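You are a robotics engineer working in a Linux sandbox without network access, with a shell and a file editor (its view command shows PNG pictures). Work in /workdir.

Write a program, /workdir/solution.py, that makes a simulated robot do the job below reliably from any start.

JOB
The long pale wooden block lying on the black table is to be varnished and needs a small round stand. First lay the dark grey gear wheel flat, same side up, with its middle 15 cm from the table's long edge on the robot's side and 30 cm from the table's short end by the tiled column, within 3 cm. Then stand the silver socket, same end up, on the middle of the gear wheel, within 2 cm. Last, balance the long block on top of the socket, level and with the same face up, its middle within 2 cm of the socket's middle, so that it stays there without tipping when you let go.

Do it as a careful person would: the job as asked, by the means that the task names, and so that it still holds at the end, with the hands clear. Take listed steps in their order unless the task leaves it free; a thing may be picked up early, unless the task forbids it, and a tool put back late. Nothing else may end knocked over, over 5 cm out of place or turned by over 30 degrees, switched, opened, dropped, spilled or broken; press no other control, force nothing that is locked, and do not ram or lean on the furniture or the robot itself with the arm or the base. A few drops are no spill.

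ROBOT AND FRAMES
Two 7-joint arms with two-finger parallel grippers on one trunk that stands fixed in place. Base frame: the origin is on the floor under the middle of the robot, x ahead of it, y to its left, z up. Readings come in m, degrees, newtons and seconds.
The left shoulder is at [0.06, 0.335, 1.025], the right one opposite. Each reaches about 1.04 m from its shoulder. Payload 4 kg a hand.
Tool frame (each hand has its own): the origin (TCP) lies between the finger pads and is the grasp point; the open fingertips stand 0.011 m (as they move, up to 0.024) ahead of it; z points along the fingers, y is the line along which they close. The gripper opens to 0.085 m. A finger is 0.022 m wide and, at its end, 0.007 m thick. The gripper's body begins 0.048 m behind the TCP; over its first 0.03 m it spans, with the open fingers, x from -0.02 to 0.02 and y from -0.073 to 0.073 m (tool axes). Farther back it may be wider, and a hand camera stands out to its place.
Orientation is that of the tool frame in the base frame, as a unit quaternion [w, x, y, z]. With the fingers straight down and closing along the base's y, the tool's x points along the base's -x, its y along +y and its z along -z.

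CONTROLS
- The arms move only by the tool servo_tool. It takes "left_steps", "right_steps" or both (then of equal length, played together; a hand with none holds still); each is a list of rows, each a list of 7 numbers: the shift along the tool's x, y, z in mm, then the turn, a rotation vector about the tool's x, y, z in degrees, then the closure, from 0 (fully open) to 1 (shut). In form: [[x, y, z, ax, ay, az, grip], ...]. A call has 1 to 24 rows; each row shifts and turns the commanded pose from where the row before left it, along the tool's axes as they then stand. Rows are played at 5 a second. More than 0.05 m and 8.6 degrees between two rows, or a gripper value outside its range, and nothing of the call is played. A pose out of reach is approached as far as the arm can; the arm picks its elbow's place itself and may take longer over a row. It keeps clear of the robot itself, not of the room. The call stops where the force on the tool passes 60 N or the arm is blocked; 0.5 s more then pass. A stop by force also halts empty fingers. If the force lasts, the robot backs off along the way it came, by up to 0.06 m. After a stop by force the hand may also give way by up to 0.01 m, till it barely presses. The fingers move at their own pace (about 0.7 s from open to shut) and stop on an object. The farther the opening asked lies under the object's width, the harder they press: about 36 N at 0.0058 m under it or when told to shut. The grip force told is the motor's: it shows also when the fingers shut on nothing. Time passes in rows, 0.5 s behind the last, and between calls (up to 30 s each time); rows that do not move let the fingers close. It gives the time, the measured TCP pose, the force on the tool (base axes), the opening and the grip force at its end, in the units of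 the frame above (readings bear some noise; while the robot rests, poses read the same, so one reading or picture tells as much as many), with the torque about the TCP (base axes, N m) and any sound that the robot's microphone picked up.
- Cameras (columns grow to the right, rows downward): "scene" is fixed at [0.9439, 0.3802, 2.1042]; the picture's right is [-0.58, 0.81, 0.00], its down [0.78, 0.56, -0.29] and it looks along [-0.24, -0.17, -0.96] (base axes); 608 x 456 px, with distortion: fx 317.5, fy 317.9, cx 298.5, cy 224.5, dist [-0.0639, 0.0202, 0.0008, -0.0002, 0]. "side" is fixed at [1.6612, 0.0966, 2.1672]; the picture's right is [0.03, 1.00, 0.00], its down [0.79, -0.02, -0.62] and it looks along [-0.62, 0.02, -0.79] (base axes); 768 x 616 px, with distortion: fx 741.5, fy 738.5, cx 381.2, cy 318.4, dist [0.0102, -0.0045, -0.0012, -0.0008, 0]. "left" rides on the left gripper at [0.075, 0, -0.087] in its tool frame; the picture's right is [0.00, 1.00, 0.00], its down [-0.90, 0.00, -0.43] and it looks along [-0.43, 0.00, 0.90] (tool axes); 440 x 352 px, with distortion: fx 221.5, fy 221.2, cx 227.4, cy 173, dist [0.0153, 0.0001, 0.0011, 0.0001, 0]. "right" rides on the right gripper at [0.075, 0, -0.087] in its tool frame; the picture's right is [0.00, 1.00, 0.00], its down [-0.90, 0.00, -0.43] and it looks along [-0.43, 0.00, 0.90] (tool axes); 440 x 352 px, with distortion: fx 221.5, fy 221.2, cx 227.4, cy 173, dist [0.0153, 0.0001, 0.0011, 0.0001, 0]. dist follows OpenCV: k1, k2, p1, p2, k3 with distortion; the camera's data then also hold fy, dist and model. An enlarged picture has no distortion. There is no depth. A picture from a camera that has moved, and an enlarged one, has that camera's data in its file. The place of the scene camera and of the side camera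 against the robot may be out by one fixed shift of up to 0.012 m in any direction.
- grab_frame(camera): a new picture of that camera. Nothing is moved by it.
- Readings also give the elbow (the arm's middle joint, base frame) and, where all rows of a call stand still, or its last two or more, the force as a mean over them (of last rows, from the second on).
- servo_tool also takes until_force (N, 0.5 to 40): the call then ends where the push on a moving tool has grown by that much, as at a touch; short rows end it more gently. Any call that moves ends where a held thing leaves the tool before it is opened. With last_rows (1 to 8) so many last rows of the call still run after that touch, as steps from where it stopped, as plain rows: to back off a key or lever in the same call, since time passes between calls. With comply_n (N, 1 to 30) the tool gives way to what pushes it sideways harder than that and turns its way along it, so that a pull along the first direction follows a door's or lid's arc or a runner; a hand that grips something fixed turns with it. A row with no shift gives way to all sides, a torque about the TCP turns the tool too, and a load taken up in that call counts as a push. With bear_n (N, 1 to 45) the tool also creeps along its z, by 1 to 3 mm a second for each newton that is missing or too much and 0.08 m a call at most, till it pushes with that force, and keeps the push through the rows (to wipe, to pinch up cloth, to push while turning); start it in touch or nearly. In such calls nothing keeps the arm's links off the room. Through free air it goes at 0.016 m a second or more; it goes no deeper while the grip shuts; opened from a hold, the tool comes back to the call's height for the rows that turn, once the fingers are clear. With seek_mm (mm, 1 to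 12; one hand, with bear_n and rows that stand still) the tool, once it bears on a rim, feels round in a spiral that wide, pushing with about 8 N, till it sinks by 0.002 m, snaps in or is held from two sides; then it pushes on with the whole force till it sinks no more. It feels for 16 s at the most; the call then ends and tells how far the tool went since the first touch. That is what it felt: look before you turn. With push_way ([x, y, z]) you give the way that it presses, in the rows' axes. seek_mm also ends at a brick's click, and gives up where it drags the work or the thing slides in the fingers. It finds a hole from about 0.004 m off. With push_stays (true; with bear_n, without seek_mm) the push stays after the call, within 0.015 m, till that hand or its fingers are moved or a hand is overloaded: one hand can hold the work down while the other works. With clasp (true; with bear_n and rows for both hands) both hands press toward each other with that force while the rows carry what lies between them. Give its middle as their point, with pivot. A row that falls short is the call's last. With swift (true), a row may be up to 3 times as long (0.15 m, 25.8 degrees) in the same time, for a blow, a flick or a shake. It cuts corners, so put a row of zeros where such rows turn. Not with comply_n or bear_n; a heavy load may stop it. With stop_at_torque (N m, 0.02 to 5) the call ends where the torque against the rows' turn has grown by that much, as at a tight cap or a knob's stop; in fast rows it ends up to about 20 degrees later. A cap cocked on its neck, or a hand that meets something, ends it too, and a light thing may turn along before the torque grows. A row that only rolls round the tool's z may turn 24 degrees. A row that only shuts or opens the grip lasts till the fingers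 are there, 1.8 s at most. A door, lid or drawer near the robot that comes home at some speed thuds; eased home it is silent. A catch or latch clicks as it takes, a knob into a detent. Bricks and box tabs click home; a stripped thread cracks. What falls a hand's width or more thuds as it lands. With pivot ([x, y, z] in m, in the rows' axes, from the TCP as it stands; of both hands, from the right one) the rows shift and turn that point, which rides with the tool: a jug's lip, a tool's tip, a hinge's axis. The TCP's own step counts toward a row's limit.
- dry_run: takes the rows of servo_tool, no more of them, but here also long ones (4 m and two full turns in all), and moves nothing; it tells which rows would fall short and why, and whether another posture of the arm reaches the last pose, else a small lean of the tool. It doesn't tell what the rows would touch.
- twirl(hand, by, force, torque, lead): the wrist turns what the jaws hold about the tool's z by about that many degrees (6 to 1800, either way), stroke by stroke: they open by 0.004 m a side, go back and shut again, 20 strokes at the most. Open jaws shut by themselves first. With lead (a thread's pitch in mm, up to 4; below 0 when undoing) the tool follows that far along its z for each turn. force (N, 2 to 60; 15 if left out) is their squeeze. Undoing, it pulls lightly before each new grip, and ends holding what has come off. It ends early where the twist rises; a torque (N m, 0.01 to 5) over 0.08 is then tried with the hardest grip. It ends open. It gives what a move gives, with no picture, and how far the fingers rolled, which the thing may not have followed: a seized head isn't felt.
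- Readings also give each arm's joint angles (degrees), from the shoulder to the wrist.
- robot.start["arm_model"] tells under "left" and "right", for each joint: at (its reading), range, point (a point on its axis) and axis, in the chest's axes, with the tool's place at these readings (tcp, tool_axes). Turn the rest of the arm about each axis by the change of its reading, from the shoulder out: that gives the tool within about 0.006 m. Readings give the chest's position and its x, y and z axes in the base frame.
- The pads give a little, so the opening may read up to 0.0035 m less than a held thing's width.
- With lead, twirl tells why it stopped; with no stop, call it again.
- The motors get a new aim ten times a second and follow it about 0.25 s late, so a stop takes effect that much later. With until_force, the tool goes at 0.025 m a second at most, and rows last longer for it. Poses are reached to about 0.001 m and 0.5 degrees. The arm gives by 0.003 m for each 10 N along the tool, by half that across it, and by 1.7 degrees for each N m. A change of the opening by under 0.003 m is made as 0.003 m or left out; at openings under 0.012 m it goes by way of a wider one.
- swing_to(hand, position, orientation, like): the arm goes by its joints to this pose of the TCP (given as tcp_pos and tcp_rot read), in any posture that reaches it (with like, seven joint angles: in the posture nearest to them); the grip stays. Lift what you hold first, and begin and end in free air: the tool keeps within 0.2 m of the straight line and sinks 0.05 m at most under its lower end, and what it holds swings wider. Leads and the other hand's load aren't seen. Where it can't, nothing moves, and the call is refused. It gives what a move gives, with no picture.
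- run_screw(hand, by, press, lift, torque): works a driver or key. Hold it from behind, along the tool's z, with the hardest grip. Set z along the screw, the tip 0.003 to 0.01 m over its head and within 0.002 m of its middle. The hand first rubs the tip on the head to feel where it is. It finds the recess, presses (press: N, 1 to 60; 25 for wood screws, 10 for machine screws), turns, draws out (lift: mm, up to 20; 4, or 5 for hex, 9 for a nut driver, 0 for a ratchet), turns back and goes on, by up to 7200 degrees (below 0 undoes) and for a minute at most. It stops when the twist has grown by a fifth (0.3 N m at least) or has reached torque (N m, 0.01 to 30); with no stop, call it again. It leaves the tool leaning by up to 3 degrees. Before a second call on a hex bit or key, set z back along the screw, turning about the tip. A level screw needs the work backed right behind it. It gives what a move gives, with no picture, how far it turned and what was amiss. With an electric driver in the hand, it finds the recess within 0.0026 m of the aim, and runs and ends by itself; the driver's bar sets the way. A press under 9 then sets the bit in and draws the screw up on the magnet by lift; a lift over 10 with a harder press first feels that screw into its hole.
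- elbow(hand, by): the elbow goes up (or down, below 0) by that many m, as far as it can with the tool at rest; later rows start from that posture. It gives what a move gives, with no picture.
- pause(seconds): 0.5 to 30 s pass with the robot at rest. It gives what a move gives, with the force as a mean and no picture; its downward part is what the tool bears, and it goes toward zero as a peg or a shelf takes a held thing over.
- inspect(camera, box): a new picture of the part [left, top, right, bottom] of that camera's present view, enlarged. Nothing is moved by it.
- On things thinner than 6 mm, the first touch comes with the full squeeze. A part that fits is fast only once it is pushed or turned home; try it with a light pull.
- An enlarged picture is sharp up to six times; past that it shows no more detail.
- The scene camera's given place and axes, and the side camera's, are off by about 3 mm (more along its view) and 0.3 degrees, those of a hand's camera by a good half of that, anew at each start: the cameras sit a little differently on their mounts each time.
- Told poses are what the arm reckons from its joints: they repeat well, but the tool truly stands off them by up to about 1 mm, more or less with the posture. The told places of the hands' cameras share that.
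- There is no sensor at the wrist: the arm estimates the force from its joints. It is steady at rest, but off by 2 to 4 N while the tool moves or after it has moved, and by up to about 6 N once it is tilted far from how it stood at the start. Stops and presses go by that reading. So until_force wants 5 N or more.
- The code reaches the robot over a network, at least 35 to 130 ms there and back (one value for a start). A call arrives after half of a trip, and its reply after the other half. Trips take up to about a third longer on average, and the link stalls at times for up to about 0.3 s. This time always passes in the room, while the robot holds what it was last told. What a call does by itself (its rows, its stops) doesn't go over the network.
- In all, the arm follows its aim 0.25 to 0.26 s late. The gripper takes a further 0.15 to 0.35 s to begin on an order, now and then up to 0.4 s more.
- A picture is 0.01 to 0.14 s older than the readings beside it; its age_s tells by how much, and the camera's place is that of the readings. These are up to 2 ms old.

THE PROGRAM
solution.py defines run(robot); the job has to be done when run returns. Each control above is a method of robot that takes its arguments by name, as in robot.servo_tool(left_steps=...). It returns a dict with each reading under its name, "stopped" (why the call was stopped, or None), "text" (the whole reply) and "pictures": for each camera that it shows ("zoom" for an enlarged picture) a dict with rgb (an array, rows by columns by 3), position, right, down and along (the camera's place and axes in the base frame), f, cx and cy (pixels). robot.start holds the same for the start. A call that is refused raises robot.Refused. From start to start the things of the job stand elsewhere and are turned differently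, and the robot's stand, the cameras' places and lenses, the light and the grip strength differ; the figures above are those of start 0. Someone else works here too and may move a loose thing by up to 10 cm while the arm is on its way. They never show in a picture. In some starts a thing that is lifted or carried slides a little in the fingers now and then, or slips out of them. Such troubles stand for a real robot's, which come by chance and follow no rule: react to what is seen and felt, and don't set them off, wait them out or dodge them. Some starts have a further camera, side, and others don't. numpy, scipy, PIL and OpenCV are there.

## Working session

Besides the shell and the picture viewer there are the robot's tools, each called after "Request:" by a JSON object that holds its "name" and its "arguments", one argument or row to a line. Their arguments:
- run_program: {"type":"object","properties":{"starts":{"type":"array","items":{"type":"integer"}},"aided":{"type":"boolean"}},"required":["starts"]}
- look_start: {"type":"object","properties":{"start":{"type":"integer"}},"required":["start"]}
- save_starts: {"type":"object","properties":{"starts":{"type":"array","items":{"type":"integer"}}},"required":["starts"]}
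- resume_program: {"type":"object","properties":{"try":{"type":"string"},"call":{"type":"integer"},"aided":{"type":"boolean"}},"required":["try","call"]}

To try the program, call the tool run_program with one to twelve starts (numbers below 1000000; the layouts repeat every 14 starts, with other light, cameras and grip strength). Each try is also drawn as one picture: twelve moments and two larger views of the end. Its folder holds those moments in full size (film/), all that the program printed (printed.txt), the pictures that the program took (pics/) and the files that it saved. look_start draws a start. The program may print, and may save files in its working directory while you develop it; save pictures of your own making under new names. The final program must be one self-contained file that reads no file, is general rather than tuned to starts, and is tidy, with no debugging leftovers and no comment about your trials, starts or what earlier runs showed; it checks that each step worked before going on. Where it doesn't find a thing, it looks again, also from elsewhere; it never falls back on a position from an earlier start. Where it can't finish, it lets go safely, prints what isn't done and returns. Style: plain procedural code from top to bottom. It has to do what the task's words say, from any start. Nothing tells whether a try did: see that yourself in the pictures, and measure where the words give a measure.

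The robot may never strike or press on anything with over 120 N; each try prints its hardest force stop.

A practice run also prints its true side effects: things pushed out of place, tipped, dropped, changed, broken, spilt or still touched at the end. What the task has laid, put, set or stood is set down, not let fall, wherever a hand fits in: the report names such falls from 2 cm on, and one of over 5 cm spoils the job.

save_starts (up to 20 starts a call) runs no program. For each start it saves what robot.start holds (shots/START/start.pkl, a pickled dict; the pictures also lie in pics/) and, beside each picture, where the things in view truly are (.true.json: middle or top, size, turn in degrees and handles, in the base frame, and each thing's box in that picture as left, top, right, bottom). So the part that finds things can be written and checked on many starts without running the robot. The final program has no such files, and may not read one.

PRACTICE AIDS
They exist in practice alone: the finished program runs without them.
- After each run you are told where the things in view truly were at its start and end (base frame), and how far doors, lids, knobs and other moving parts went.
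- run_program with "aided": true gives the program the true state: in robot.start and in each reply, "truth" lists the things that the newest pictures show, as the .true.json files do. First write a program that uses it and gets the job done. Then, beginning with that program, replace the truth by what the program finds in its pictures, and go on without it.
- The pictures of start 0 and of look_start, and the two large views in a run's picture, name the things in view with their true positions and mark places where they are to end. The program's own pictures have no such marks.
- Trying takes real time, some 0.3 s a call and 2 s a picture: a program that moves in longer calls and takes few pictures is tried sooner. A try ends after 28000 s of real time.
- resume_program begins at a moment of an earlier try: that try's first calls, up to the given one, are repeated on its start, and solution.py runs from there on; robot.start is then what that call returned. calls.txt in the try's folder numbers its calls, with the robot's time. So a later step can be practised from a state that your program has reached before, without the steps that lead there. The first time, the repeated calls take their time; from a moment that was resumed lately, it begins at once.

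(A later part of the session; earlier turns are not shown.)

```bash
cd /workdir; cat dev/part1.py
```

```text
"""Lays the gear wheel at its place, stands the socket on it and balances the long block on top.

A thing is a dict with its name, its middle (pos) and its axes (rot) in the base frame.
A tool pose is [x, y, z, heading, tilt]: the fingers always close along a level line, and with a
positive tilt they point ahead along the heading, with the hand's camera on top.
"""
import cv2
import numpy as np
from scipy.ndimage import map_coordinates
from scipy.spatial.transform import Rotation

X, Y, Z = np.eye(3)
TABLE_Z, TABLE_DEPTH, TABLE_LENGTH = 0.80, 0.525, 1.19
SIZE = {"gear": np.array([0.079, 0.079, 0.026]), "socket": np.array([0.039, 0.039, 0.038]),
        "block": np.array([0.250, 0.060, 0.050]), "sander": np.array([0.112, 0.068, 0.035])}
ON_ITS_SIDE = np.array([[0.0, 0, 1], [0, 1, 0], [-1, 0, 0]])

STEPS = {"gear": "the gear wheel laid at its place", "socket": "the socket stood on the gear wheel",
         "block": "the long block balanced on the socket"}
GEAR_SPOT = (0.15, 0.30)
SUPPORT = {"socket": "gear", "block": "socket"}
FOOT_IN_STACK = {"gear": 0.0, "socket": 0.026, "block": 0.064}
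TOLERANCE = {"gear": 0.018, "socket": 0.010, "block": 0.010}


# ---------------------------------------------------------------- geometry

def turn(degrees, axis=Z):
    return Rotation.from_rotvec(np.radians(degrees) * axis).as_matrix()


def heading_of(way):
    return np.degrees(np.arctan2(way[1], way[0]))


def apart(a, b):
    """The level distance between two points."""
    return np.hypot(a[0] - b[0], a[1] - b[1])


def is_upright(thing):
    return thing["rot"][2, 2] > np.cos(np.radians(8))


def is_standing(thing):
    return thing["rot"][2, 2] > 0.7


def inside_table(table, points):
    """How far points lie inside the table's edges."""
    x, y, _ = np.moveaxis((points - table["corner"]) @ table["rot"], -1, 0)
    return np.minimum(np.minimum(x, TABLE_DEPTH - x), np.minimum(y, TABLE_LENGTH - y))


def on_table(table, x, y):
    """The point x from the long edge on the robot's side and y from the end by the column."""
    return table["corner"] + table["rot"] @ [x, y, 0]


# ---------------------------------------------------------------- pictures

def project(pic, points):
    """Pixel positions of base-frame points; points behind the camera land far outside."""
    rays = points - pic["position"]
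    depth = rays @ pic["along"]
    x = np.clip(rays @ pic["right"] / np.maximum(depth, 0.01), -2, 2)
    y = np.clip(rays @ pic["down"] / np.maximum(depth, 0.01), -2, 2)
    if pic.get("dist") is not None:
        k1, k2, p1, p2, k3 = pic["dist"]
        r2 = np.minimum(x * x + y * y, 2)
        gain = 1 + r2 * (k1 + r2 * (k2 + r2 * k3))
        x, y = (x * gain + 2 * p1 * x * y + p2 * (r2 + 2 * x * x),
                y * gain + p1 * (r2 + 2 * y * y) + 2 * p2 * x * y)
    pixels = np.stack([pic["f"] * x + pic["cx"], pic.get("fy", pic["f"]) * y + pic["cy"]], -1)
    return np.where((depth > 0.01)[..., None], pixels, -1e4)


def in_picture(pic, pixels):
    height, width = pic["rgb"].shape[:2]
    return ((pixels > 2) & (pixels < [width - 3, height - 3])).all(-1)


def pixel_size(pic, point):
    return max((point - pic["position"]) @ pic["along"], 0.03) / pic["f"]


def shades(pic, blur):
    """The picture on a logarithmic scale, so that dark and bright edges weigh alike."""
    return np.log(cv2.GaussianBlur(pic["rgb"].astype(np.float32), (0, 0), blur) + 12)


def plane_view(pic, origin, rot, xs, ys):
    """The picture laid onto a grid along the first two axes of rot, and the cells that it covers."""
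    grid = origin + xs[:, None, None] * rot[:, 0] + ys[None, :, None] * rot[:, 1]
    pixels = project(pic, grid).astype(np.float32)
    seen = in_picture(pic, pixels)
    blur = max(0.5, 0.5 * (xs[1] - xs[0]) / pixel_size(pic, grid[seen].mean(0) if seen.any() else origin))
    return cv2.remap(shades(pic, blur), pixels[..., 0], pixels[..., 1], cv2.INTER_LINEAR), seen


def edge_field(view, seen):
    """Edge directions as doubled angles, clear edges counting about 1 and grain about 0."""
    grey = cv2.GaussianBlur(view.mean(-1), (0, 0), 0.6)
    slope = cv2.Sobel(grey, cv2.CV_32F, 1, 0) + 1j * cv2.Sobel(grey, cv2.CV_32F, 0, 1)
    seen = cv2.erode(seen.astype(np.uint8), np.ones((5, 5), np.uint8)) > 0
    grain = np.median(np.abs(slope[seen])) if seen.any() else 1.0
    return (slope ** 2 / (np.abs(slope) ** 2 + (2 * grain + 0.01) ** 2) * seen).astype(np.complex64)


def peak(positions, scores):
    """The middle of the highest hump."""
    near = np.abs(positions - positions[np.argmax(scores)]) < 3.5 * (positions[1] - positions[0])
    weights = (np.maximum(scores - 0.6 * scores.max(), 0) + 1e-12) * near
    return float(positions @ weights / weights.sum())


def finger_offset(pic, place, rot):
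    """The sideways shift of a hand's camera after which the open fingers stand evenly about the tool."""
    cell = 0.0004
    view, seen = plane_view(pic, place + 0.011 * rot[:, 0], rot[:, [2, 1]],
                            np.arange(-0.032, 0.012, cell), np.arange(-170, 171) * cell)
    field = edge_field(view, seen)
    mirrored = field[:, ::-1]
    shifts = np.arange(-20, 21)
    likeness = np.array([(np.roll(field, -k, 1)[:, 260:320] * np.roll(mirrored, k, 1)[:, 260:320]).real.mean()
                         for k in shifts])
    return -peak(shifts * cell, likeness)


# ---------------------------------------------------------------- finding the table

def step_across(view, seen, axis):
    """How much darker and how much less blue the view gets along an axis, over four cells."""
    change = np.roll(view, 2, axis) - np.roll(view, -2, axis)
    valid = np.roll(seen, 2, axis) & np.roll(seen, -2, axis)
    np.moveaxis(valid, axis, 0)[[0, 1, -2, -1]] = False
    return change.mean(-1) * valid, (change[..., 2] - change[..., 1]) * valid, valid


def rough_table(pic):
    """Where a dark rectangle of the table's size lies best on the edges in a wide picture."""
    cell = 0.006
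    xs, ys = np.arange(-0.35, 0.90, cell), np.arange(-1.0, 1.4, cell)
    deep, long = round(TABLE_DEPTH / cell), round(TABLE_LENGTH / cell)
    origin = np.array([0.5, 0.0, TABLE_Z])
    best_score, best = -np.inf, None
    for yaw in range(-25, 26):
        view, seen = plane_view(pic, origin, turn(yaw), xs, ys)
        inward = step_across(view, seen, 0)[0]
        darker, bluer, _ = step_across(view, seen, 1)
        sides = np.cumsum(np.clip(inward, -0.4, 0.4)[:-deep] + np.clip(-inward, -0.1, 0.3)[deep:], 1)
        ends = np.cumsum(np.clip(darker + 3 * bluer, -0.4, 0.4)[:, :-long] + np.clip(-darker, -0.1, 0.3)[:, long:], 0)
        clutter = np.cumsum(np.cumsum(np.minimum(np.hypot(inward, darker), 0.5), 0), 1)
        clutter = clutter[deep - 4:-4] - clutter[4:4 - deep]
        score = (sides[:, long:] - sides[:, :-long] + 1.5 * (ends[deep:] - ends[:-deep])
                 - 0.02 * (clutter[:, deep:deep - long] - clutter[:, 4:4 - long]))
        i, j = np.unravel_index(np.argmax(score), score.shape)
        if score[i, j] > best_score:
            best_score, best = score[i, j], dict(corner=origin + turn(yaw) @ [xs[i], ys[j], 0], rot=turn(yaw))
    return best


def fit_table(pic, table, cell, length, yaws):
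    """Measures the long edge on the robot's side and the end by the column near a known place."""
    across = np.arange(-0.045, 0.045, cell)
    trials = []
    for yaw in yaws:
        view, seen = plane_view(pic, table["corner"], turn(yaw) @ table["rot"], across, np.arange(0, length, cell))
        rows = np.clip(step_across(view, seen, 0)[0], -0.6, 0.6).mean(1)
        trials.append((rows.max(), yaw, peak(across, rows)))
    contrast, yaw, x = max(trials)
    rot = turn(yaw) @ table["rot"]
    view, seen = plane_view(pic, table["corner"], rot, x + np.arange(0.004, 0.45 * length, cell), across)
    darker, bluer, valid = step_across(view, seen, 1)
    columns = np.clip(darker + 3 * bluer, -0.5, 0.5).sum(0) / np.maximum(valid.sum(0), 0.3 * len(valid))
    if min(contrast, columns.max()) < 0.08:
        return None
    return dict(corner=table["corner"] + rot @ [x, peak(across, columns), 0], rot=rot)


# ---------------------------------------------------------------- finding the things

def circle(radius, z, count):
    """Rows of a point on a circle and the direction of the circle there."""
    a = np.linspace(0, 2 * np.pi, count, endpoint=False)
    return np.c_[radius * np.cos(a), radius * np.sin(a), np.full(count, z), -np.sin(a), np.cos(a), 0 * a]


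def line(start, end, count):
    way = (end - start) / np.linalg.norm(end - start)
    return np.c_[start + np.outer((np.arange(count) + 0.5) / count, end - start), np.tile(way, (count, 1))]


def gear_edges():
    a = np.arange(49) * np.pi / 24
    radius = np.where(np.arange(49) % 2, 0.035, 0.0395)
    teeth = np.c_[radius * np.cos(a), radius * np.sin(a), np.full(49, 0.0052)]
    return (np.vstack([line(p, q, 2) for p, q in zip(teeth, teeth[1:])]),
            np.vstack([circle(0.0108, 0.013, 16), circle(0.0194, 0.0127, 16)]))


def socket_edges(eye, standing):
    mouth = circle(0.0146, 0.019, 40)
    if standing:
        return circle(0.019, 0.0188, 40), mouth
    outline = []
    for sign in (1, -1):
        rim = circle(0.0190, sign * 0.0183, 36)
        outline.append(rim if sign * eye[2] > 0.019 else rim[rim[:, :2] @ eye[:2] > 0])
        a = np.arctan2(eye[1], eye[0]) + sign * np.arccos(0.0194 / max(np.hypot(*eye[:2]), 0.02))
        x, y = 0.0194 * np.cos(a), 0.0194 * np.sin(a)
        outline.append(line(np.array([x, y, -0.017]), np.array([x, y, 0.017]), 16))
    return np.vstack(outline), mouth if eye[2] > 0.3 * np.linalg.norm(eye) else mouth[:0]


def block_edges(eye):
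    """The outline of the chamfered block, running round it always the same way."""
    signs = np.array([[x, y, z] for x in (1, -1) for y in (1, -1) for z in (1, -1)])
    corners = np.vstack([signs * (SIZE["block"] / 2 - 0.003 * (1 - axis)) for axis in (X, Y, Z)])
    rays = corners - eye
    flat = rays[:, :2] / np.maximum(-rays[:, 2:], 0.002)
    hull = corners[cv2.convexHull(flat.astype(np.float32), returnPoints=False)[:, 0]]
    sides = [line(p, q, int(np.linalg.norm(q - p) / 0.003))
             for p, q in zip(hull, np.roll(hull, -1, 0)) if np.linalg.norm(q - p) > 0.01]
    edges = np.vstack(sides)
    return edges[np.abs(edges[:, 3]) > 0.7], edges[np.abs(edges[:, 3]) <= 0.7]


def edges_of(thing, eye):
    """Points on the edges that show from the eye, their directions, and which of them are details.

    The details are the gear's hub, the socket's mouth and the block's ends.
    """
    eye = (eye - thing["pos"]) @ thing["rot"]
    if thing["name"] == "gear":
        outline, details = gear_edges()
    elif thing["name"] == "socket":
        outline, details = socket_edges(eye, is_standing(thing))
    else:
        outline, details = block_edges(eye)
    edges = np.vstack([outline, details])
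    return (thing["pos"] + edges[:, :3] @ thing["rot"].T, edges[:, 3:] @ thing["rot"].T,
            np.arange(len(edges)) >= len(outline))


def fit(pic, thing, shifts, turns, reach):
    """Moves a thing along the given shifts and about the given axes till its edges lie on the picture's.

    The result tells what share of its outline and of its details the picture bears out.
    """
    thing = dict(thing)
    size = pixel_size(pic, thing["pos"])
    blur = max(0.8, 0.0003 / size)
    logs = shades(pic, blur)
    wooden = thing["name"] == "block"
    grey = logs.mean(-1) + (2 * (logs[..., 0] - logs[..., 2]) if wooden else 0)
    for span in np.maximum(reach / size * np.array([1, 1, 0.7, 0.5, 0.3, 0.2, 0.1]), 2 * blur):
        points, ways, detail = edges_of(thing, pic["position"])
        shown = in_picture(pic, project(pic, points))
        if shown.sum() < 20:
            return dict(thing, outline=0.0, details=0.0, score=0.0)
        points, ways, detail = points[shown], ways[shown], detail[shown]
        pixels = project(pic, points)
        along = project(pic, points + 1e-4 * ways) - pixels
        along /= np.maximum(np.linalg.norm(along, axis=1, keepdims=True), 1e-9)
        normal = along[:, ::-1] * [1, -1]
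        offsets = np.arange(-span, span + 0.01, 0.25 * blur)
        probe = pixels[:, None] + offsets[:, None] * normal[:, None]
        across, lengthwise = [map_coordinates(grey, (probe - blur / 2 * way[:, None]).T[::-1], order=1, mode="nearest").T
                              - map_coordinates(grey, (probe + blur / 2 * way[:, None]).T[::-1], order=1, mode="nearest").T
                              for way in (normal, along)]
        strength = np.maximum((-across if wooden else np.abs(across)) - np.abs(lengthwise), 0)
        best = np.argmax(strength * np.exp(-0.7 * (offsets / span) ** 2), 1)
        miss, height = offsets[best], strength[np.arange(len(best)), best]
        weight = height ** 2 / (height ** 2 + (0.06 if wooden else 0.015) ** 2)
        motions = list(shifts) + [np.cross(way, points - thing["pos"]) / 0.03 for way in turns]
        jacobian = np.stack([((project(pic, points + 1e-5 * m) - pixels) * normal).sum(1) / 1e-5 for m in motions], 1)
        step = np.zeros(len(motions))
        for _ in range(4):
            trust = weight / (1 + ((miss - jacobian @ step) / (0.35 * span)) ** 2)
            step = np.linalg.solve(jacobian.T @ (trust[:, None] * jacobian) + 0.02 / size ** 2 * np.eye(len(step)),
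                                   jacobian.T @ (trust * miss))
        thing["pos"] = thing["pos"] + step[:len(shifts)] @ np.reshape(shifts, (-1, 3))
        spin = step[len(shifts):] @ np.reshape(turns, (-1, 3)) / 0.03
        thing["rot"] = Rotation.from_rotvec(spin).as_matrix() @ thing["rot"]
    borne = weight * (np.abs(miss - jacobian @ step) < max(0.6 * span, (0.002 if wooden else 0.0007) / size))
    return dict(thing, outline=borne[~detail].sum() / max((~detail).sum(), 20),
                details=borne[detail].sum() / max(detail.sum(), 10), score=borne.mean())


def slide(pic, guesses, reach):
    """Slides guesses of a round thing over the level about their place; returns the four best places."""
    cell, middle, eye = 0.001, guesses[0]["pos"], pic["position"]
    count, rim = int(reach / cell), 45
    axis = np.arange(-count - rim, count + rim + 1) * cell
    side = 2 * count + 1
    fields, totals = {}, np.zeros((len(guesses), side, side), np.float32)
    for guess, total in zip(guesses, totals):
        points, ways, _ = edges_of(guess, eye)
        top = round(points[:, 2].max(), 3)
        levels = np.round(top + 0.007 * np.round((points[:, 2] - top) / 0.007), 3)
        rays = points - eye
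        cells = np.round((eye + rays * ((levels - eye[2]) / rays[:, 2])[:, None] - middle)[:, :2] / cell)
        flat = ways - rays * (ways[:, 2] / rays[:, 2])[:, None]
        wanted = -np.exp(2j * np.arctan2(flat[:, 0], flat[:, 1])) / len(points)
        for level, (i, j), way in zip(levels, np.clip(cells, -rim, rim).astype(int) + rim, wanted.astype(np.complex64)):
            if level not in fields:
                field = edge_field(*plane_view(pic, np.r_[middle[:2], level], np.eye(3), axis, axis))
                fields[level] = field.real.copy(), field.imag.copy()
            total += way.real * fields[level][0][i:i + side, j:j + side]
            total += way.imag * fields[level][1][i:i + side, j:j + side]
    best, found = totals.max(0), []
    for _ in range(4):
        i, j = np.unravel_index(np.argmax(best), best.shape)
        found.append(dict(guesses[np.argmax(totals[:, i, j])], match=best[i, j],
                          pos=middle + [(i - count) * cell, (j - count) * cell, 0]))
        cv2.circle(best, (int(j), int(i)), 12, -1, -1)
    return found


def wood_colour(pic, table, middle, rot, axis, other):
    """A square grid, with how wooden and how much brighter than the table each cell is, leaving out another thing."""
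    view, seen = plane_view(pic, middle, rot, axis, axis)
    grid = middle + axis[:, None, None] * rot[:, 0] + axis[None, :, None] * rot[:, 1]
    inside = inside_table(table, grid)
    if (seen & (inside > 0)).sum() < 100:
        return grid, np.zeros(seen.shape), np.zeros(seen.shape)
    view = view - np.median(view[seen & (inside > 0)], 0)
    wood = np.clip((view[..., 0] - view[..., 2] - 0.05) / 0.12, 0, 1) * seen * (inside > -0.12)
    if other is not None:
        wood *= (np.abs((grid - other["pos"]) @ other["rot"])[..., :2] > SIZE[other["name"]][:2] / 2 + 0.01).any(-1)
    return grid, wood, view[..., 0]


def warm_patch(pic, table, name, middle, reach, other=None):
    """The place where a box of a thing's size covers the most wood colour."""
    cell = 0.005
    grid, wood, brighter = wood_colour(pic, table, middle, np.eye(3), np.arange(-reach - 0.15, reach + 0.15, cell), other)
    warm, inside = wood * (brighter > 0.1), inside_table(table, grid)
    stencil = np.stack(np.meshgrid(*[np.arange(-30, 31) * cell] * 2, indexing="ij"), -1)
    best = dict(match=-np.inf)
    for yaw in range(0, 180, 4):
        beyond = (np.abs(stencil @ turn(yaw)[:2, :2]) - SIZE[name][:2] / 2).max(-1)
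        box, band = beyond < 0, (beyond > 0) & (beyond < 0.02)
        score = cv2.filter2D(warm.astype(np.float32), -1, box / box.sum() - 0.3 * band / band.sum(),
                             borderType=cv2.BORDER_CONSTANT) * (inside > -0.03)
        i, j = np.unravel_index(np.argmax(score), score.shape)
        if score[i, j] > best["match"]:
            best = dict(name=name, pos=grid[i, j], rot=turn(yaw), match=score[i, j])
    return best


def looks_like_socket(pic, thing):
    """A standing socket shows its floor where the gear has a black bore; a lying one glints without colour."""
    axis = np.arange(-0.032, 0.0321, 0.002)
    view = plane_view(pic, thing["pos"] + (0.019 if is_standing(thing) else 0.0) * Z, np.eye(3), axis, axis)[0]
    radius = np.hypot(axis[:, None], axis)
    view = view - np.median(view[radius > 0.028], 0)
    if np.median(view[radius < 0.007]) < -0.5:
        return False
    body = view[radius < 0.017]
    warmth = np.median(body[:, 0] - body[:, 2])
    return is_standing(thing) or (warmth < 0.12 and np.ptp(np.percentile(body.mean(1), [5, 95])) > 0.45)


def convinces(pic, thing):
    if thing["name"] != "socket":
        return thing["outline"] > 0.6 or (thing["name"] == "gear" and thing["match"] > 0.6)
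    if is_standing(thing):
        clear = thing["details"] > 0.3 and thing["outline"] + thing["details"] + 2 * thing["match"] > 2.2
    else:
        clear = thing["outline"] + thing["match"] > 1.0
    return clear and looks_like_socket(pic, thing)


def settle(pic, guess):
    """Fits a round thing that is nearly in place."""
    return fit(pic, guess, [X, Y], [] if guess["name"] == "socket" and is_standing(guess) else [Z], 0.002)


def confirm(pic, thing, reach):
    """The thing measured anew if the picture shows it within reach of its place, else None."""
    if thing["name"] == "block":
        seen = fit(pic, thing, [X, Y], [Z], reach)
    else:
        seen = settle(pic, slide(pic, [thing], reach)[0])
    return seen if convinces(pic, seen) and apart(seen["pos"], thing["pos"]) < reach else None


def find_gear(pic, state, middle, reach):
    place = np.r_[middle[:2], TABLE_Z + SIZE["gear"][2] / 2]
    for guess in slide(pic, [dict(name="gear", pos=place, rot=turn(a)) for a in (0, 3.75, 7.5, 11.25)], reach):
        if guess["match"] > 0.25 and inside_table(state["table"], guess["pos"]) > -0.01:
            gear = settle(pic, guess)
            if convinces(pic, gear):
                return gear
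    return None


def turn_mouth(pic, socket, earlier):
    """Decides which end of a lying socket is the open one."""
    both = [socket, dict(socket, rot=turn(180) @ socket["rot"])]
    eye = (pic["position"] - socket["pos"]) / np.linalg.norm(pic["position"] - socket["pos"])
    facing, away = sorted(both, key=lambda thing: -thing["rot"][:, 2] @ eye)
    if facing["rot"][:, 2] @ eye > 0.4:
        return facing if settle(pic, facing)["details"] > 0.5 else away
    return facing if earlier is None else max(both, key=lambda thing: thing["rot"][:, 2] @ earlier["rot"][:, 2])


def find_socket(pic, state, middle, reach):
    """Looks for the socket on the table and on the gear, first standing and then lying."""
    gear = state["things"].get("gear")
    levels = [(np.r_[middle[:2], TABLE_Z + 0.019], reach, False)]
    if gear is not None and apart(gear["pos"], middle) < 1.5 * reach:
        levels.append((gear["pos"] + 0.032 * Z, 0.03, True))
    for rots in ([np.eye(3)], [turn(a) @ ON_ITS_SIDE for a in range(0, 180, 12)]):
        found = []
        for place, span, on_gear in levels:
            for guess in slide(pic, [dict(name="socket", pos=place, rot=rot) for rot in rots], span):
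                over_gear = gear is not None and apart(guess["pos"], gear["pos"]) < 0.042
                if guess["match"] > 0.35 and over_gear == on_gear and inside_table(state["table"], guess["pos"]) > -0.01:
                    found.append(settle(pic, guess))
        found = [socket for socket in found if convinces(pic, socket)]
        if found:
            socket = max(found, key=lambda thing: thing["score"] + thing["match"])
            return socket if is_standing(socket) else turn_mouth(pic, socket, state["things"].get("socket"))
    return None


def find_block(pic, state, middle, reach):
    """Looks for the block; from near by it also tells whether it lies on the table, on the stack or aslant."""
    patch = warm_patch(pic, state["table"], "block", np.r_[middle[:2], TABLE_Z + 0.025], reach)
    if patch["match"] < 0.6:
        return None
    ray = (patch["pos"] - pic["position"]) / (patch["pos"][2] - pic["position"][2])
    guesses = [dict(patch, pos=patch["pos"] + foot * ray) for foot in (0.0, FOOT_IN_STACK["block"])]
    block = fit(pic, guesses[0], [X, Y], [Z], 0.015)
    if pic["position"][2] < TABLE_Z + 0.6:
        guesses.append(dict(patch, pos=patch["pos"] + 0.03 * ray))
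        block = max((fit(pic, guess, [X, Y, Z], [Z, guess["rot"][:, 1]], 0.02) for guess in guesses),
                    key=lambda thing: thing["outline"] + thing["details"])
        for guess in guesses[:2]:
            if is_upright(block) and abs(block["pos"][2] - 0.005 - guess["pos"][2]) < 0.015:
                level = dict(block, pos=np.r_[block["pos"][:2], guess["pos"][2]], rot=turn(heading_of(block["rot"][:, 0])))
                block = fit(pic, level, [X, Y], [Z], 0.012)
    return block if convinces(pic, block) and block["details"] > 0.3 else None


FINDERS = {"gear": find_gear, "socket": find_socket, "block": find_block}
```

```bash
cd /workdir; sed -n 1,420p dev/part2.py
```

```text
# ---------------------------------------------------------------- the arms and what is in their way

SHOULDER = {"left": np.array([0.06, 0.335, 1.025]), "right": np.array([0.06, -0.335, 1.025])}
UPPER_ARM, FOREARM, WRIST_TO_TOOL, REACH = 0.4208, 0.3143, 0.3095, 0.722
CAMERA_PLACE, CAMERA_LOOK = np.array([0.075, 0.0, -0.087]), np.array([-0.43, 0.0, 0.90])
FULLY_OPEN = 0.085
OPENING = {"gear": 0.085, "socket": 0.068, "block": 0.085}
TIPS_OVER_FOOT = {"gear": 0.004, "socket": 0.005, "block": 0.016}
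MASS = {"gear": 0.6, "socket": 0.2, "block": 0.45}
LOAD_LIMIT = 3.42
LEAST_BEND = 8
CARRY_GAP = 0.02
TRAVEL_Z = TABLE_Z + 0.18


def axes(pose):
    (ch, ct), (sh, st) = np.cos(np.radians(pose[3:])), np.sin(np.radians(pose[3:]))
    return np.array([[ct * ch, sh, st * ch], [ct * sh, -ch, st * sh], [st, 0, -ct]])


def shifted(pose, shift):
    return np.r_[pose[:3] + shift, pose[3:]]


def backed_off(pose, distance):
    """The pose drawn back along the fingers, or more steeply upward if they are tilted far."""
    return shifted(pose, -distance * axes(np.r_[pose[:4], min(pose[4], 25)])[:, 2])


def fingertip(width):
    """How far the fingertips stand ahead of the tool point at an opening."""
    return 0.057 * np.sqrt(1 - ((width / 2 - 0.005) / 0.057) ** 2) - 0.032


def wrist_of(pose):
    return pose[:3] - WRIST_TO_TOOL * axes(pose)[:, 2]


def stretch(hand, pose):
    return np.linalg.norm(wrist_of(pose) - SHOULDER[hand])


def least_bend(hand, pose):
    """How far the wrist stays bent wherever the elbow is; once it is straight, it may flip over."""
    length = stretch(hand, pose)
    fingers = (wrist_of(pose) - SHOULDER[hand]) @ axes(pose)[:, 2] / length
    forearm = (FOREARM ** 2 + length ** 2 - UPPER_ARM ** 2) / (2 * FOREARM * length)
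    return np.degrees(np.arccos(np.clip(fingers, -1, 1)) - np.arccos(np.clip(forearm, -1, 1)))


def within_reach(hand, pose):
    """The pose, drawn toward the shoulder if it lies too far out."""
    while stretch(hand, pose) > REACH - 0.01:
        inward = (SHOULDER[hand] - wrist_of(pose)) * [1, 1, 0]
        pose = shifted(pose, 0.005 * inward / np.linalg.norm(inward))
    return pose


def elbows_of(hand, pose):
    """The elbow at its highest, and swung to either side as the arm may choose."""
    length = stretch(hand, pose)
    out = (wrist_of(pose) - SHOULDER[hand]) / length
    up = (Z - out[2] * out) / np.sqrt(1 - out[2] ** 2)
    side = np.array([out[1], -out[0], 0]) / np.sqrt(1 - out[2] ** 2)
    along = min((UPPER_ARM ** 2 - FOREARM ** 2 + length ** 2) / (2 * length), UPPER_ARM)
    swing = np.array([[0.0], [-0.7], [0.7]])
    return SHOULDER[hand] + along * out + np.sqrt(UPPER_ARM ** 2 - along ** 2) * (np.cos(swing) * up + np.sin(swing) * side)


def shoulder_load(hand, pose, name):
    """The moment of the arm and a held thing about the shoulder, in kg m."""
    levers = [apart(point, SHOULDER[hand]) for point in (elbows_of(hand, pose)[0], wrist_of(pose), pose)]
    return np.dot([1.85, 2.1, 1.02 + MASS[name]], levers)


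def arm_balls(hand, pose, width):
    """Middles and radii of balls that stand for the fingers, the hand, its camera and the arm."""
    tip, half = fingertip(width), width / 2
    balls = [(0, 0, -0.07, 0.022), (0, 0, -0.11, 0.042), (0, 0, -0.16, 0.045), (0, 0, -0.21, 0.045),
             (0, 0, -0.26, 0.048), (0.075, 0, -0.1, 0.035)]
    for side in (-1, 1):
        balls += [(0, side * (half + 0.012), -0.055, 0.021), (0, side * 0.05, -0.075, 0.023), (0.06, side * 0.025, -0.165, 0.03)]
        for x in (-0.007, 0.007):
            balls += [(x, side * (half + 0.004), tip - 0.004, 0.0045), (x, side * (half + 0.006), tip - 0.02, 0.006),
                      (x, side * (half + 0.012), tip - 0.04, 0.011)]
    balls, elbows = np.array(balls), elbows_of(hand, pose)
    links = [elbows + share * (end - elbows) for end in (SHOULDER[hand], wrist_of(pose)) for share in (0, 0.25, 0.5, 0.75)]
    links = np.vstack(links + [wrist_of(pose)])
    return np.vstack([pose[:3] + balls[:, :3] @ axes(pose).T, links]), np.r_[balls[:, 3], np.full(len(links), 0.06)]


def half_height(thing):
    if thing["name"] == "block":
        return np.abs(thing["rot"][2]) @ SIZE["block"] / 2
    return SIZE[thing["name"]][2] / 2


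def underside(thing):
    """Points that span what a thing stands on."""
    size = SIZE[thing["name"]]
    if thing["name"] == "block":
        grid = np.array([[x, y, -0.5] for x in np.linspace(-0.5, 0.5, 13) for y in (-0.5, 0, 0.5)])
        return thing["pos"] + (grid * size) @ thing["rot"].T
    return thing["pos"] + np.vstack([circle(size[0] / 2, -size[2] / 2, 12)[:, :3], -size[2] / 2 * Z])


def obstacle(pos, top, margin, rounding=0.0, half=(0, 0), heading=0.0):
    """An upright prism over a rounded rectangle."""
    return dict(pos=pos, top=top, margin=margin, rounding=rounding, half=np.array(half), rot=turn(heading)[:2, :2])


def obstacle_of(thing):
    size, top = SIZE[thing["name"]], thing["pos"][2] + half_height(thing)
    if thing["name"] in ("block", "sander"):
        return obstacle(thing["pos"], top, 0.003, half=size[:2] / 2, heading=heading_of(thing["rot"][:, 0]))
    return obstacle(thing["pos"], top, 0.002, rounding=size[0] / 2 if is_standing(thing) else 0.024)


def level_gap(points, prism):
    beyond = np.abs((points[..., :2] - prism["pos"][:2]) @ prism["rot"]) - prism["half"]
    return np.linalg.norm(np.maximum(beyond, 0), axis=-1) - prism["rounding"]


def rest_pose(state, hand):
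    """Where a hand waits: short of the table, clear of the column and out of the other's way."""
    y = 0.40 if hand == "left" else max(-0.335, min(state["table"]["corner"][1] + 0.08, -0.1))
    return np.array([0.06 + np.sqrt(0.34 ** 2 - (y - SHOULDER[hand][1]) ** 2), y, TABLE_Z + 0.26, 0, 0])


def obstacles(state, hand, without=()):
    """The things on the table, the column beyond its end and the other hand at rest."""
    table = state["table"]
    other = rest_pose(state, "left" if hand == "right" else "right")
    return [obstacle_of(thing) for name, thing in state["things"].items() if name not in without] + [
        obstacle(on_table(table, 0.26, -0.34), 3.0, 0.02, half=(0.26, 0.25), heading=heading_of(table["rot"][:, 0])),
        obstacle(other[:3] + 0.02 * X, 3.0, 0.0, rounding=0.09)]


def strain(hand, pose, width, prisms):
    """How awkward and cramped a pose is; infinite if it is out of reach or touches something."""
    length = stretch(hand, pose)
    roll = pose[3] - heading_of(wrist_of(pose) - SHOULDER[hand])
    if not 0.33 < length < REACH or abs(roll) > 140 or least_bend(hand, pose) < LEAST_BEND:
        return np.inf
    bend = np.degrees(np.arccos((wrist_of(pose) - elbows_of(hand, pose)[0]) @ axes(pose)[:, 2] / FOREARM * 0.999))
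    points, radii = arm_balls(hand, pose, width)
    if bend > 108 or (points[:, 2] - radii)[radii > 0.02].min() < TABLE_Z + 0.006:
        return np.inf
    cost = (max(length - 0.66, 0) / 0.03) ** 2 + (roll / 90) ** 2 + (roll * np.sin(np.radians(pose[4])) / 30) ** 2
    cost += (max(30 - least_bend(hand, pose), 0) / 10) ** 2
    for prism in prisms:
        gaps = np.hypot(np.maximum(level_gap(points, prism), 0), np.maximum(points[:, 2] - prism["top"], 0)) - radii
        if gaps.min() < prism["margin"]:
            return np.inf
        cost += 4 * max(1 - (gaps.min() - prism["margin"]) / 0.035, 0) ** 2
    return cost


# ---------------------------------------------------------------- planning

def goal_of(state, name):
    """Where the middle of a thing's foot is to be."""
    below = state["things"][SUPPORT[name]]["pos"] if name in SUPPORT else on_table(state["table"], *GEAR_SPOT)
    return np.r_[below[:2], TABLE_Z + FOOT_IN_STACK[name]]


def is_done(state, name):
    """Whether a thing and all under it have been measured from near by and found in place."""
    thing = state["things"].get(name)
    if thing is None or not thing.get("measured") or (name in SUPPORT and not is_done(state, SUPPORT[name])):
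        return False
    foot, goal = thing["pos"] - half_height(thing) * Z, goal_of(state, name)
    return is_upright(thing) and apart(foot, goal) < TOLERANCE[name] and abs(foot[2] - goal[2]) < 0.012


def held_thing(plan, pose):
    return dict(name=plan["name"], pos=pose[:3] + axes(pose) @ plan["offset"], rot=axes(pose) @ plan["rot"])


def placing_pose(plan, spot, heading, tilt):
    """The pose in which the held thing's foot comes down on a spot."""
    thing = held_thing(plan, np.array([0, 0, 0, heading, tilt]))
    return np.r_[spot + half_height(thing) * Z - thing["pos"], heading, tilt]


def grasps_of(thing):
    """Ways to take a thing, each with its pose, its opening, how the thing then sits in the hand and a cost."""
    name, width = thing["name"], SIZE[thing["name"]][1]
    if name == "block":
        axis = heading_of(thing["rot"][:, 0])
        ways = [(axis + k, skew) for k in (-180, 0, 180) for skew in (-14, -7, 0, 7, 14)]
    elif is_standing(thing):
        ways = [(heading, 0) for heading in range(-120, 121, 10)]
    else:
        axis = heading_of(thing["rot"][:, 2])
        ways = [(axis + k, skew) for k in range(-270, 271, 90) for skew in (-24, -12, 0, 12, 24)]
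    fits = [(OPENING[name], 0.0, 0.0)] + ([] if name == "gear" else [(width + 0.012, 0.013, 6.0)])
    for tilt in range(-20, 41 if name == "block" else 71, 5):
        cos, sin = np.cos(np.radians(tilt)), np.sin(np.radians(tilt))
        rise = fingertip(width) * cos + 0.011 * abs(sin) + TIPS_OVER_FOOT[name] - SIZE[name][2] / 2
        for heading, skew in ways:
            for opening, higher, cost in fits:
                ahead = turn(heading + skew) @ X * (fingertip(width) - 0.015) * sin
                pose = np.r_[thing["pos"] - ahead + (rise + higher) * Z, heading + skew, tilt]
                yield dict(name=name, grasp=pose, opening=opening, offset=(thing["pos"] - pose[:3]) @ axes(pose),
                           rot=axes(pose).T @ turn(skew) @ thing["rot"],
                           cost=cost + (skew / 6) ** 2 + (tilt / (25 if tilt > 0 else 12)) ** 2)


def placing_tilts(plan):
    """Tilts at which the held thing may be set down, the best first, with what each costs."""
    tilt, up = plan["grasp"][4], plan["rot"][:, 2]
    upright = round(np.degrees(np.arctan2(up[0], -up[2])))
    lean = (upright - tilt + 180) % 360 - 180
    if abs(up[1]) < 0.5 and abs(lean) < 45:
        return [(tilt + lean, 0.0)]
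    if abs(up[1]) < 0.5:
        return [(tilt + 90 * way, 0.0) for way in (1, -1) if abs(lean) > 135 or way * lean > 0] + [(tilt, 40.0)]
    return [(tilt, 40.0)]


def remoteness(spot, start):
    """How far a spot lies from the middle of both arms' reach, and a little how far from the start."""
    return apart(spot, [0.6, 0.0]) + 0.3 * apart(spot, start)


def best_place(state, plan, spots, tilt, prisms):
    """The easiest pose for setting the held thing down on one of the spots, and its cost."""
    best_cost, best = np.inf, None
    for spot in sorted(spots, key=lambda spot: remoteness(spot, plan["grasp"])):
        around = [prism for prism in prisms if prism["top"] > spot[2] + 0.004]
        for heading in range(-120, 121, 10):
            pose = placing_pose(plan, spot, heading, tilt)
            cost = 15 * remoteness(spot, plan["grasp"]) + ((heading - plan["grasp"][3]) / 90) ** 2
            if cost < best_cost:
                cost += strain(plan["hand"], pose, plan["opening"], around)
            if cost < best_cost:
                cost += 0.3 * strain(plan["hand"], backed_off(pose, 0.05), plan["opening"], around)
                foot = underside(held_thing(plan, pose))
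                free = all(level_gap(foot, prism).min() > 0.008 for prism in around)
                bent = all(least_bend(plan["hand"], on_way) > LEAST_BEND for on_way in np.linspace(plan["grasp"], pose, 6))
                if free and bent and cost < best_cost and inside_table(state["table"], foot).min() > 0.01:
                    best_cost, best = cost, pose
    return best_cost, best


def spare_spots(state, name):
    """Free spots on the table, away from the stack."""
    stack = on_table(state["table"], *GEAR_SPOT)
    prisms = [obstacle_of(thing) for other, thing in state["things"].items() if other != name]
    room = SIZE[name][1] / 2 + 0.05
    spots = [on_table(state["table"], x, y) for x in np.arange(0.08, 0.45, 0.05) for y in np.arange(0.1, 0.8, 0.06)]
    return [spot for spot in spots if apart(spot, stack) > room + 0.06 and all(level_gap(spot, p) > room for p in prisms)]


def keep_free(state):
    return obstacle(on_table(state["table"], *GEAR_SPOT), TABLE_Z + 0.005, 0.0, rounding=0.08)


def plan_move(state, name, to_goal, without=()):
    """The easiest way to take a thing and bring it to its goal or else to a spare spot, or None."""
    thing = state["things"][name]
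    spots = [goal_of(state, name)] if to_goal else spare_spots(state, name)
    foot = thing["pos"][2] - half_height(thing)
    prisms = {hand: obstacles(state, hand, (name,) + without) for hand in SHOULDER}
    options = {}
    for hand in SHOULDER:
        around = [prism for prism in prisms[hand] if prism["top"] > foot + 0.004]
        for way in grasps_of(thing):
            cost = way["cost"] + strain(hand, way["grasp"], way["opening"], around)
            if cost == np.inf:
                continue
            cost += 0.3 * strain(hand, backed_off(way["grasp"], 0.05), way["opening"], around)
            cost += (max(shoulder_load(hand, way["grasp"], name) - 3.25, 0) / 0.15) ** 2
            cost += 3 * sum(other == hand and is_near(grasp, way["grasp"]) for other, grasp in state["failed"])
            if state["working"] is not None:
                cost += 1.5 if hand != state["working"] else min(np.hypot(*(way["grasp"] - state["pose"][hand])[3:]) / 40, 1.0)
            for tilt, extra in placing_tilts(way):
                key = (hand, way["grasp"][4], tilt, way["opening"])
                if -20 <= tilt <= 70 and cost + extra < options.get(key, dict(cost=np.inf))["cost"]:
                    options[key] = dict(way, hand=hand, tilt=tilt, cost=cost + extra, to_goal=to_goal)
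    best = dict(cost=np.inf)
    for plan in sorted(options.values(), key=lambda option: option["cost"]):
        if plan["cost"] < best["cost"]:
            around = prisms[plan["hand"]] + ([] if to_goal else [keep_free(state)])
            cost, place = best_place(state, plan, spots, plan["tilt"], around)
            if plan["cost"] + cost < best["cost"]:
                best = dict(plan, place=place, cost=plan["cost"] + cost)
    return best if best["cost"] < np.inf else None


def lies_on(state, upper, lower):
    things = state["things"]
    return (upper != lower and upper in things and things[upper]["pos"][2] > things[lower]["pos"][2] + 0.02
            and level_gap(underside(things[lower]), obstacle_of(things[upper])).min() <= 0)


def choose_plan(state, name):
    """The next move toward a step: the step itself, or else setting something aside first."""
    for upper in reversed(list(STEPS)):
        if lies_on(state, upper, name):
            return plan_move(state, upper, False)
    if is_standing(state["things"][name]):
        plan = plan_move(state, name, True)
        if plan is not None:
            return plan
        for other in STEPS:
            if other != name and other in state["things"] and not is_done(state, other):
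                if plan_move(state, name, True, (other,)) is not None:
                    return plan_move(state, other, False)
    return plan_move(state, name, False)


def between(start, end, step):
    """Poses after start up to end, at most a step and six degrees apart."""
    count = max(np.linalg.norm(end[:3] - start[:3]) / step, np.hypot(*(end[3:] - start[3:])) / 6, 1)
    return list(np.linspace(start, end, int(np.ceil(count)) + 1)[1:])


def rise_needed(plan, pose, prisms):
    """How far a pose must rise for the hand and the held thing to pass over all that is near."""
    foot = underside(held_thing(plan, pose))
    points, radii = arm_balls(plan["hand"], pose, SIZE[plan["name"]][1])
    rise = -np.inf
    for prism in prisms:
        lows = np.r_[foot[level_gap(foot, prism) < 0.015, 2] - CARRY_GAP,
                     (points[:, 2] - radii)[level_gap(points, prism) - radii < 0.012] - 0.012]
        rise = max(rise, prism["top"] - lows.min(initial=np.inf))
    return rise


def route(state, plan, start, end, load_limit):
    """A way for a held thing that stays low over the table and, where it can, goes round other things.

    Where the shoulder could not lift the thing, it is drawn along the table.
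    """
    hand, name = plan["hand"], plan["name"]
    prisms = obstacles(state, hand, (name,))
    best_cost, best = np.inf, None
    for dx, dy in [(dx, dy) for dx in np.linspace(-0.18, 0.18, 7) for dy in np.linspace(-0.18, 0.18, 7)]:
        via = shifted((start + end) / 2, [dx, dy, 0])
        via[2:] = start[2:] + (end[2:] - start[2:]) * apart(start, via) / (apart(start, via) + apart(via, end) + 1e-9)
        poses = np.array([start] + between(start, via, 0.02) + between(via, end, 0.02))
        things = [held_thing(plan, pose) for pose in poses]
        low = poses[:, 2] + [TABLE_Z + CARRY_GAP - thing["pos"][2] + half_height(thing) for thing in things]
        heights = np.maximum(low, poses[:, 2] + [rise_needed(plan, pose, prisms) for pose in poses])
        heavy = np.array([shoulder_load(hand, pose, name) > load_limit for pose in poses])
        awkward = np.array([stretch(hand, pose) > REACH + 0.004 or least_bend(hand, pose) < LEAST_BEND for pose in poses])
        at_edge = inside_table(state["table"], np.array([thing["pos"] for thing in things])) < 0.05
        strides = np.linalg.norm(np.gradient(poses[:, :2], axis=0), axis=1) + 0.001
        cost = strides @ (1 + (40 + 1000 * heavy) * (heights - low) + 3 * (heights > low) + 6 * at_edge + 5 * heavy + 100 * awkward)
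        if cost < best_cost:
            drawn = heavy & (heights <= low)
            heights = np.maximum(np.minimum(heights, low + 0.12), min(start[2], end[2]))
            heights[[0, -1]] = np.maximum(heights[[0, -1]], [start[2], end[2]])
            steps = np.abs(np.arange(len(poses))[:, None] - np.arange(len(poses)))
            poses[:, 2] = np.where(drawn, low - CARRY_GAP + 0.003, (heights - 0.02 * np.maximum(steps - 1, 0)).max(1))
            best_cost, best = cost, poses
    return best


def viewpoint(plan, pose):
    """Where the hand's camera has the whole of a thing in view before it is taken or after it is let go."""
    if plan["name"] == "block":
        return within_reach(plan["hand"], shifted(backed_off(pose, 0.18), 0.02 * axes(pose)[:, 0]))
    return within_reach(plan["hand"], backed_off(pose, 0.10))


def lookout(state, point):
    """A hand and a pose for looking down on a point of the table, or None."""
    best_cost, best = np.inf, None
    for hand in SHOULDER:
        prisms = obstacles(state, hand)
        for heading in range(-60, 61, 20):
            for tilt in range(0, 51, 10):
                rot = axes(np.array([0, 0, 0, heading, tilt]))
                pose = np.r_[point - rot @ (CAMERA_PLACE + 0.34 * CAMERA_LOOK), heading, tilt]
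                cost = strain(hand, pose, FULLY_OPEN, prisms) + (heading / 40) ** 2 + ((tilt - 15) / 25) ** 2
                if cost < best_cost:
                    best_cost, best = cost, (hand, pose)
    return best


# ---------------------------------------------------------------- moving

def tool_frame(state, hand):
    w, x, y, z = state["reading"][hand + "_tcp_rot"]
    return np.array(state["reading"][hand + "_tcp_pos"]), Rotation.from_quat([x, y, z, w]).as_matrix()


def grip_width(state, hand):
    return state["reading"][hand + "_grip_width"]


def note_pose(state, hand, about_heading):
    place, rot = tool_frame(state, hand)
    heading = about_heading + (heading_of(rot[:, 1]) + 90 - about_heading + 180) % 360 - 180
    state["pose"][hand] = np.r_[place, heading, np.degrees(np.arctan2(rot[2, 0], -rot[2, 2]))]


def follow(robot, state, hand, poses, step=0.03, **guard):
    """Takes the tool through the poses; returns why it stopped short, or None."""
    path = [state["pose"][hand]]
    for pose in poses:
        path += between(path[-1], pose, step)
    for first in range(1, len(path), 24):
        part, rows = path[first:first + 24], []
        place, rot = tool_frame(state, hand)
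        for pose in part:
            spin = Rotation.from_matrix(rot.T @ axes(pose)).as_rotvec(degrees=True)
            spin *= 8.4 / max(np.linalg.norm(spin), 8.4)
            rows.append(np.r_[1000 * (pose[:3] - place) @ rot, spin, 1 - state["opening"][hand] / FULLY_OPEN].tolist())
            place, rot = pose[:3], rot @ Rotation.from_rotvec(spin, degrees=True).as_matrix()
        state["reading"] = robot.servo_tool(**{hand + "_steps": rows}, **guard)
        note_pose(state, hand, part[len(part) // 2][3])
        if state["reading"]["stopped"]:
            return state["reading"]["stopped"]
    return "out of reach" if np.linalg.norm(state["pose"][hand][:3] - path[-1][:3]) > 0.01 else None
```

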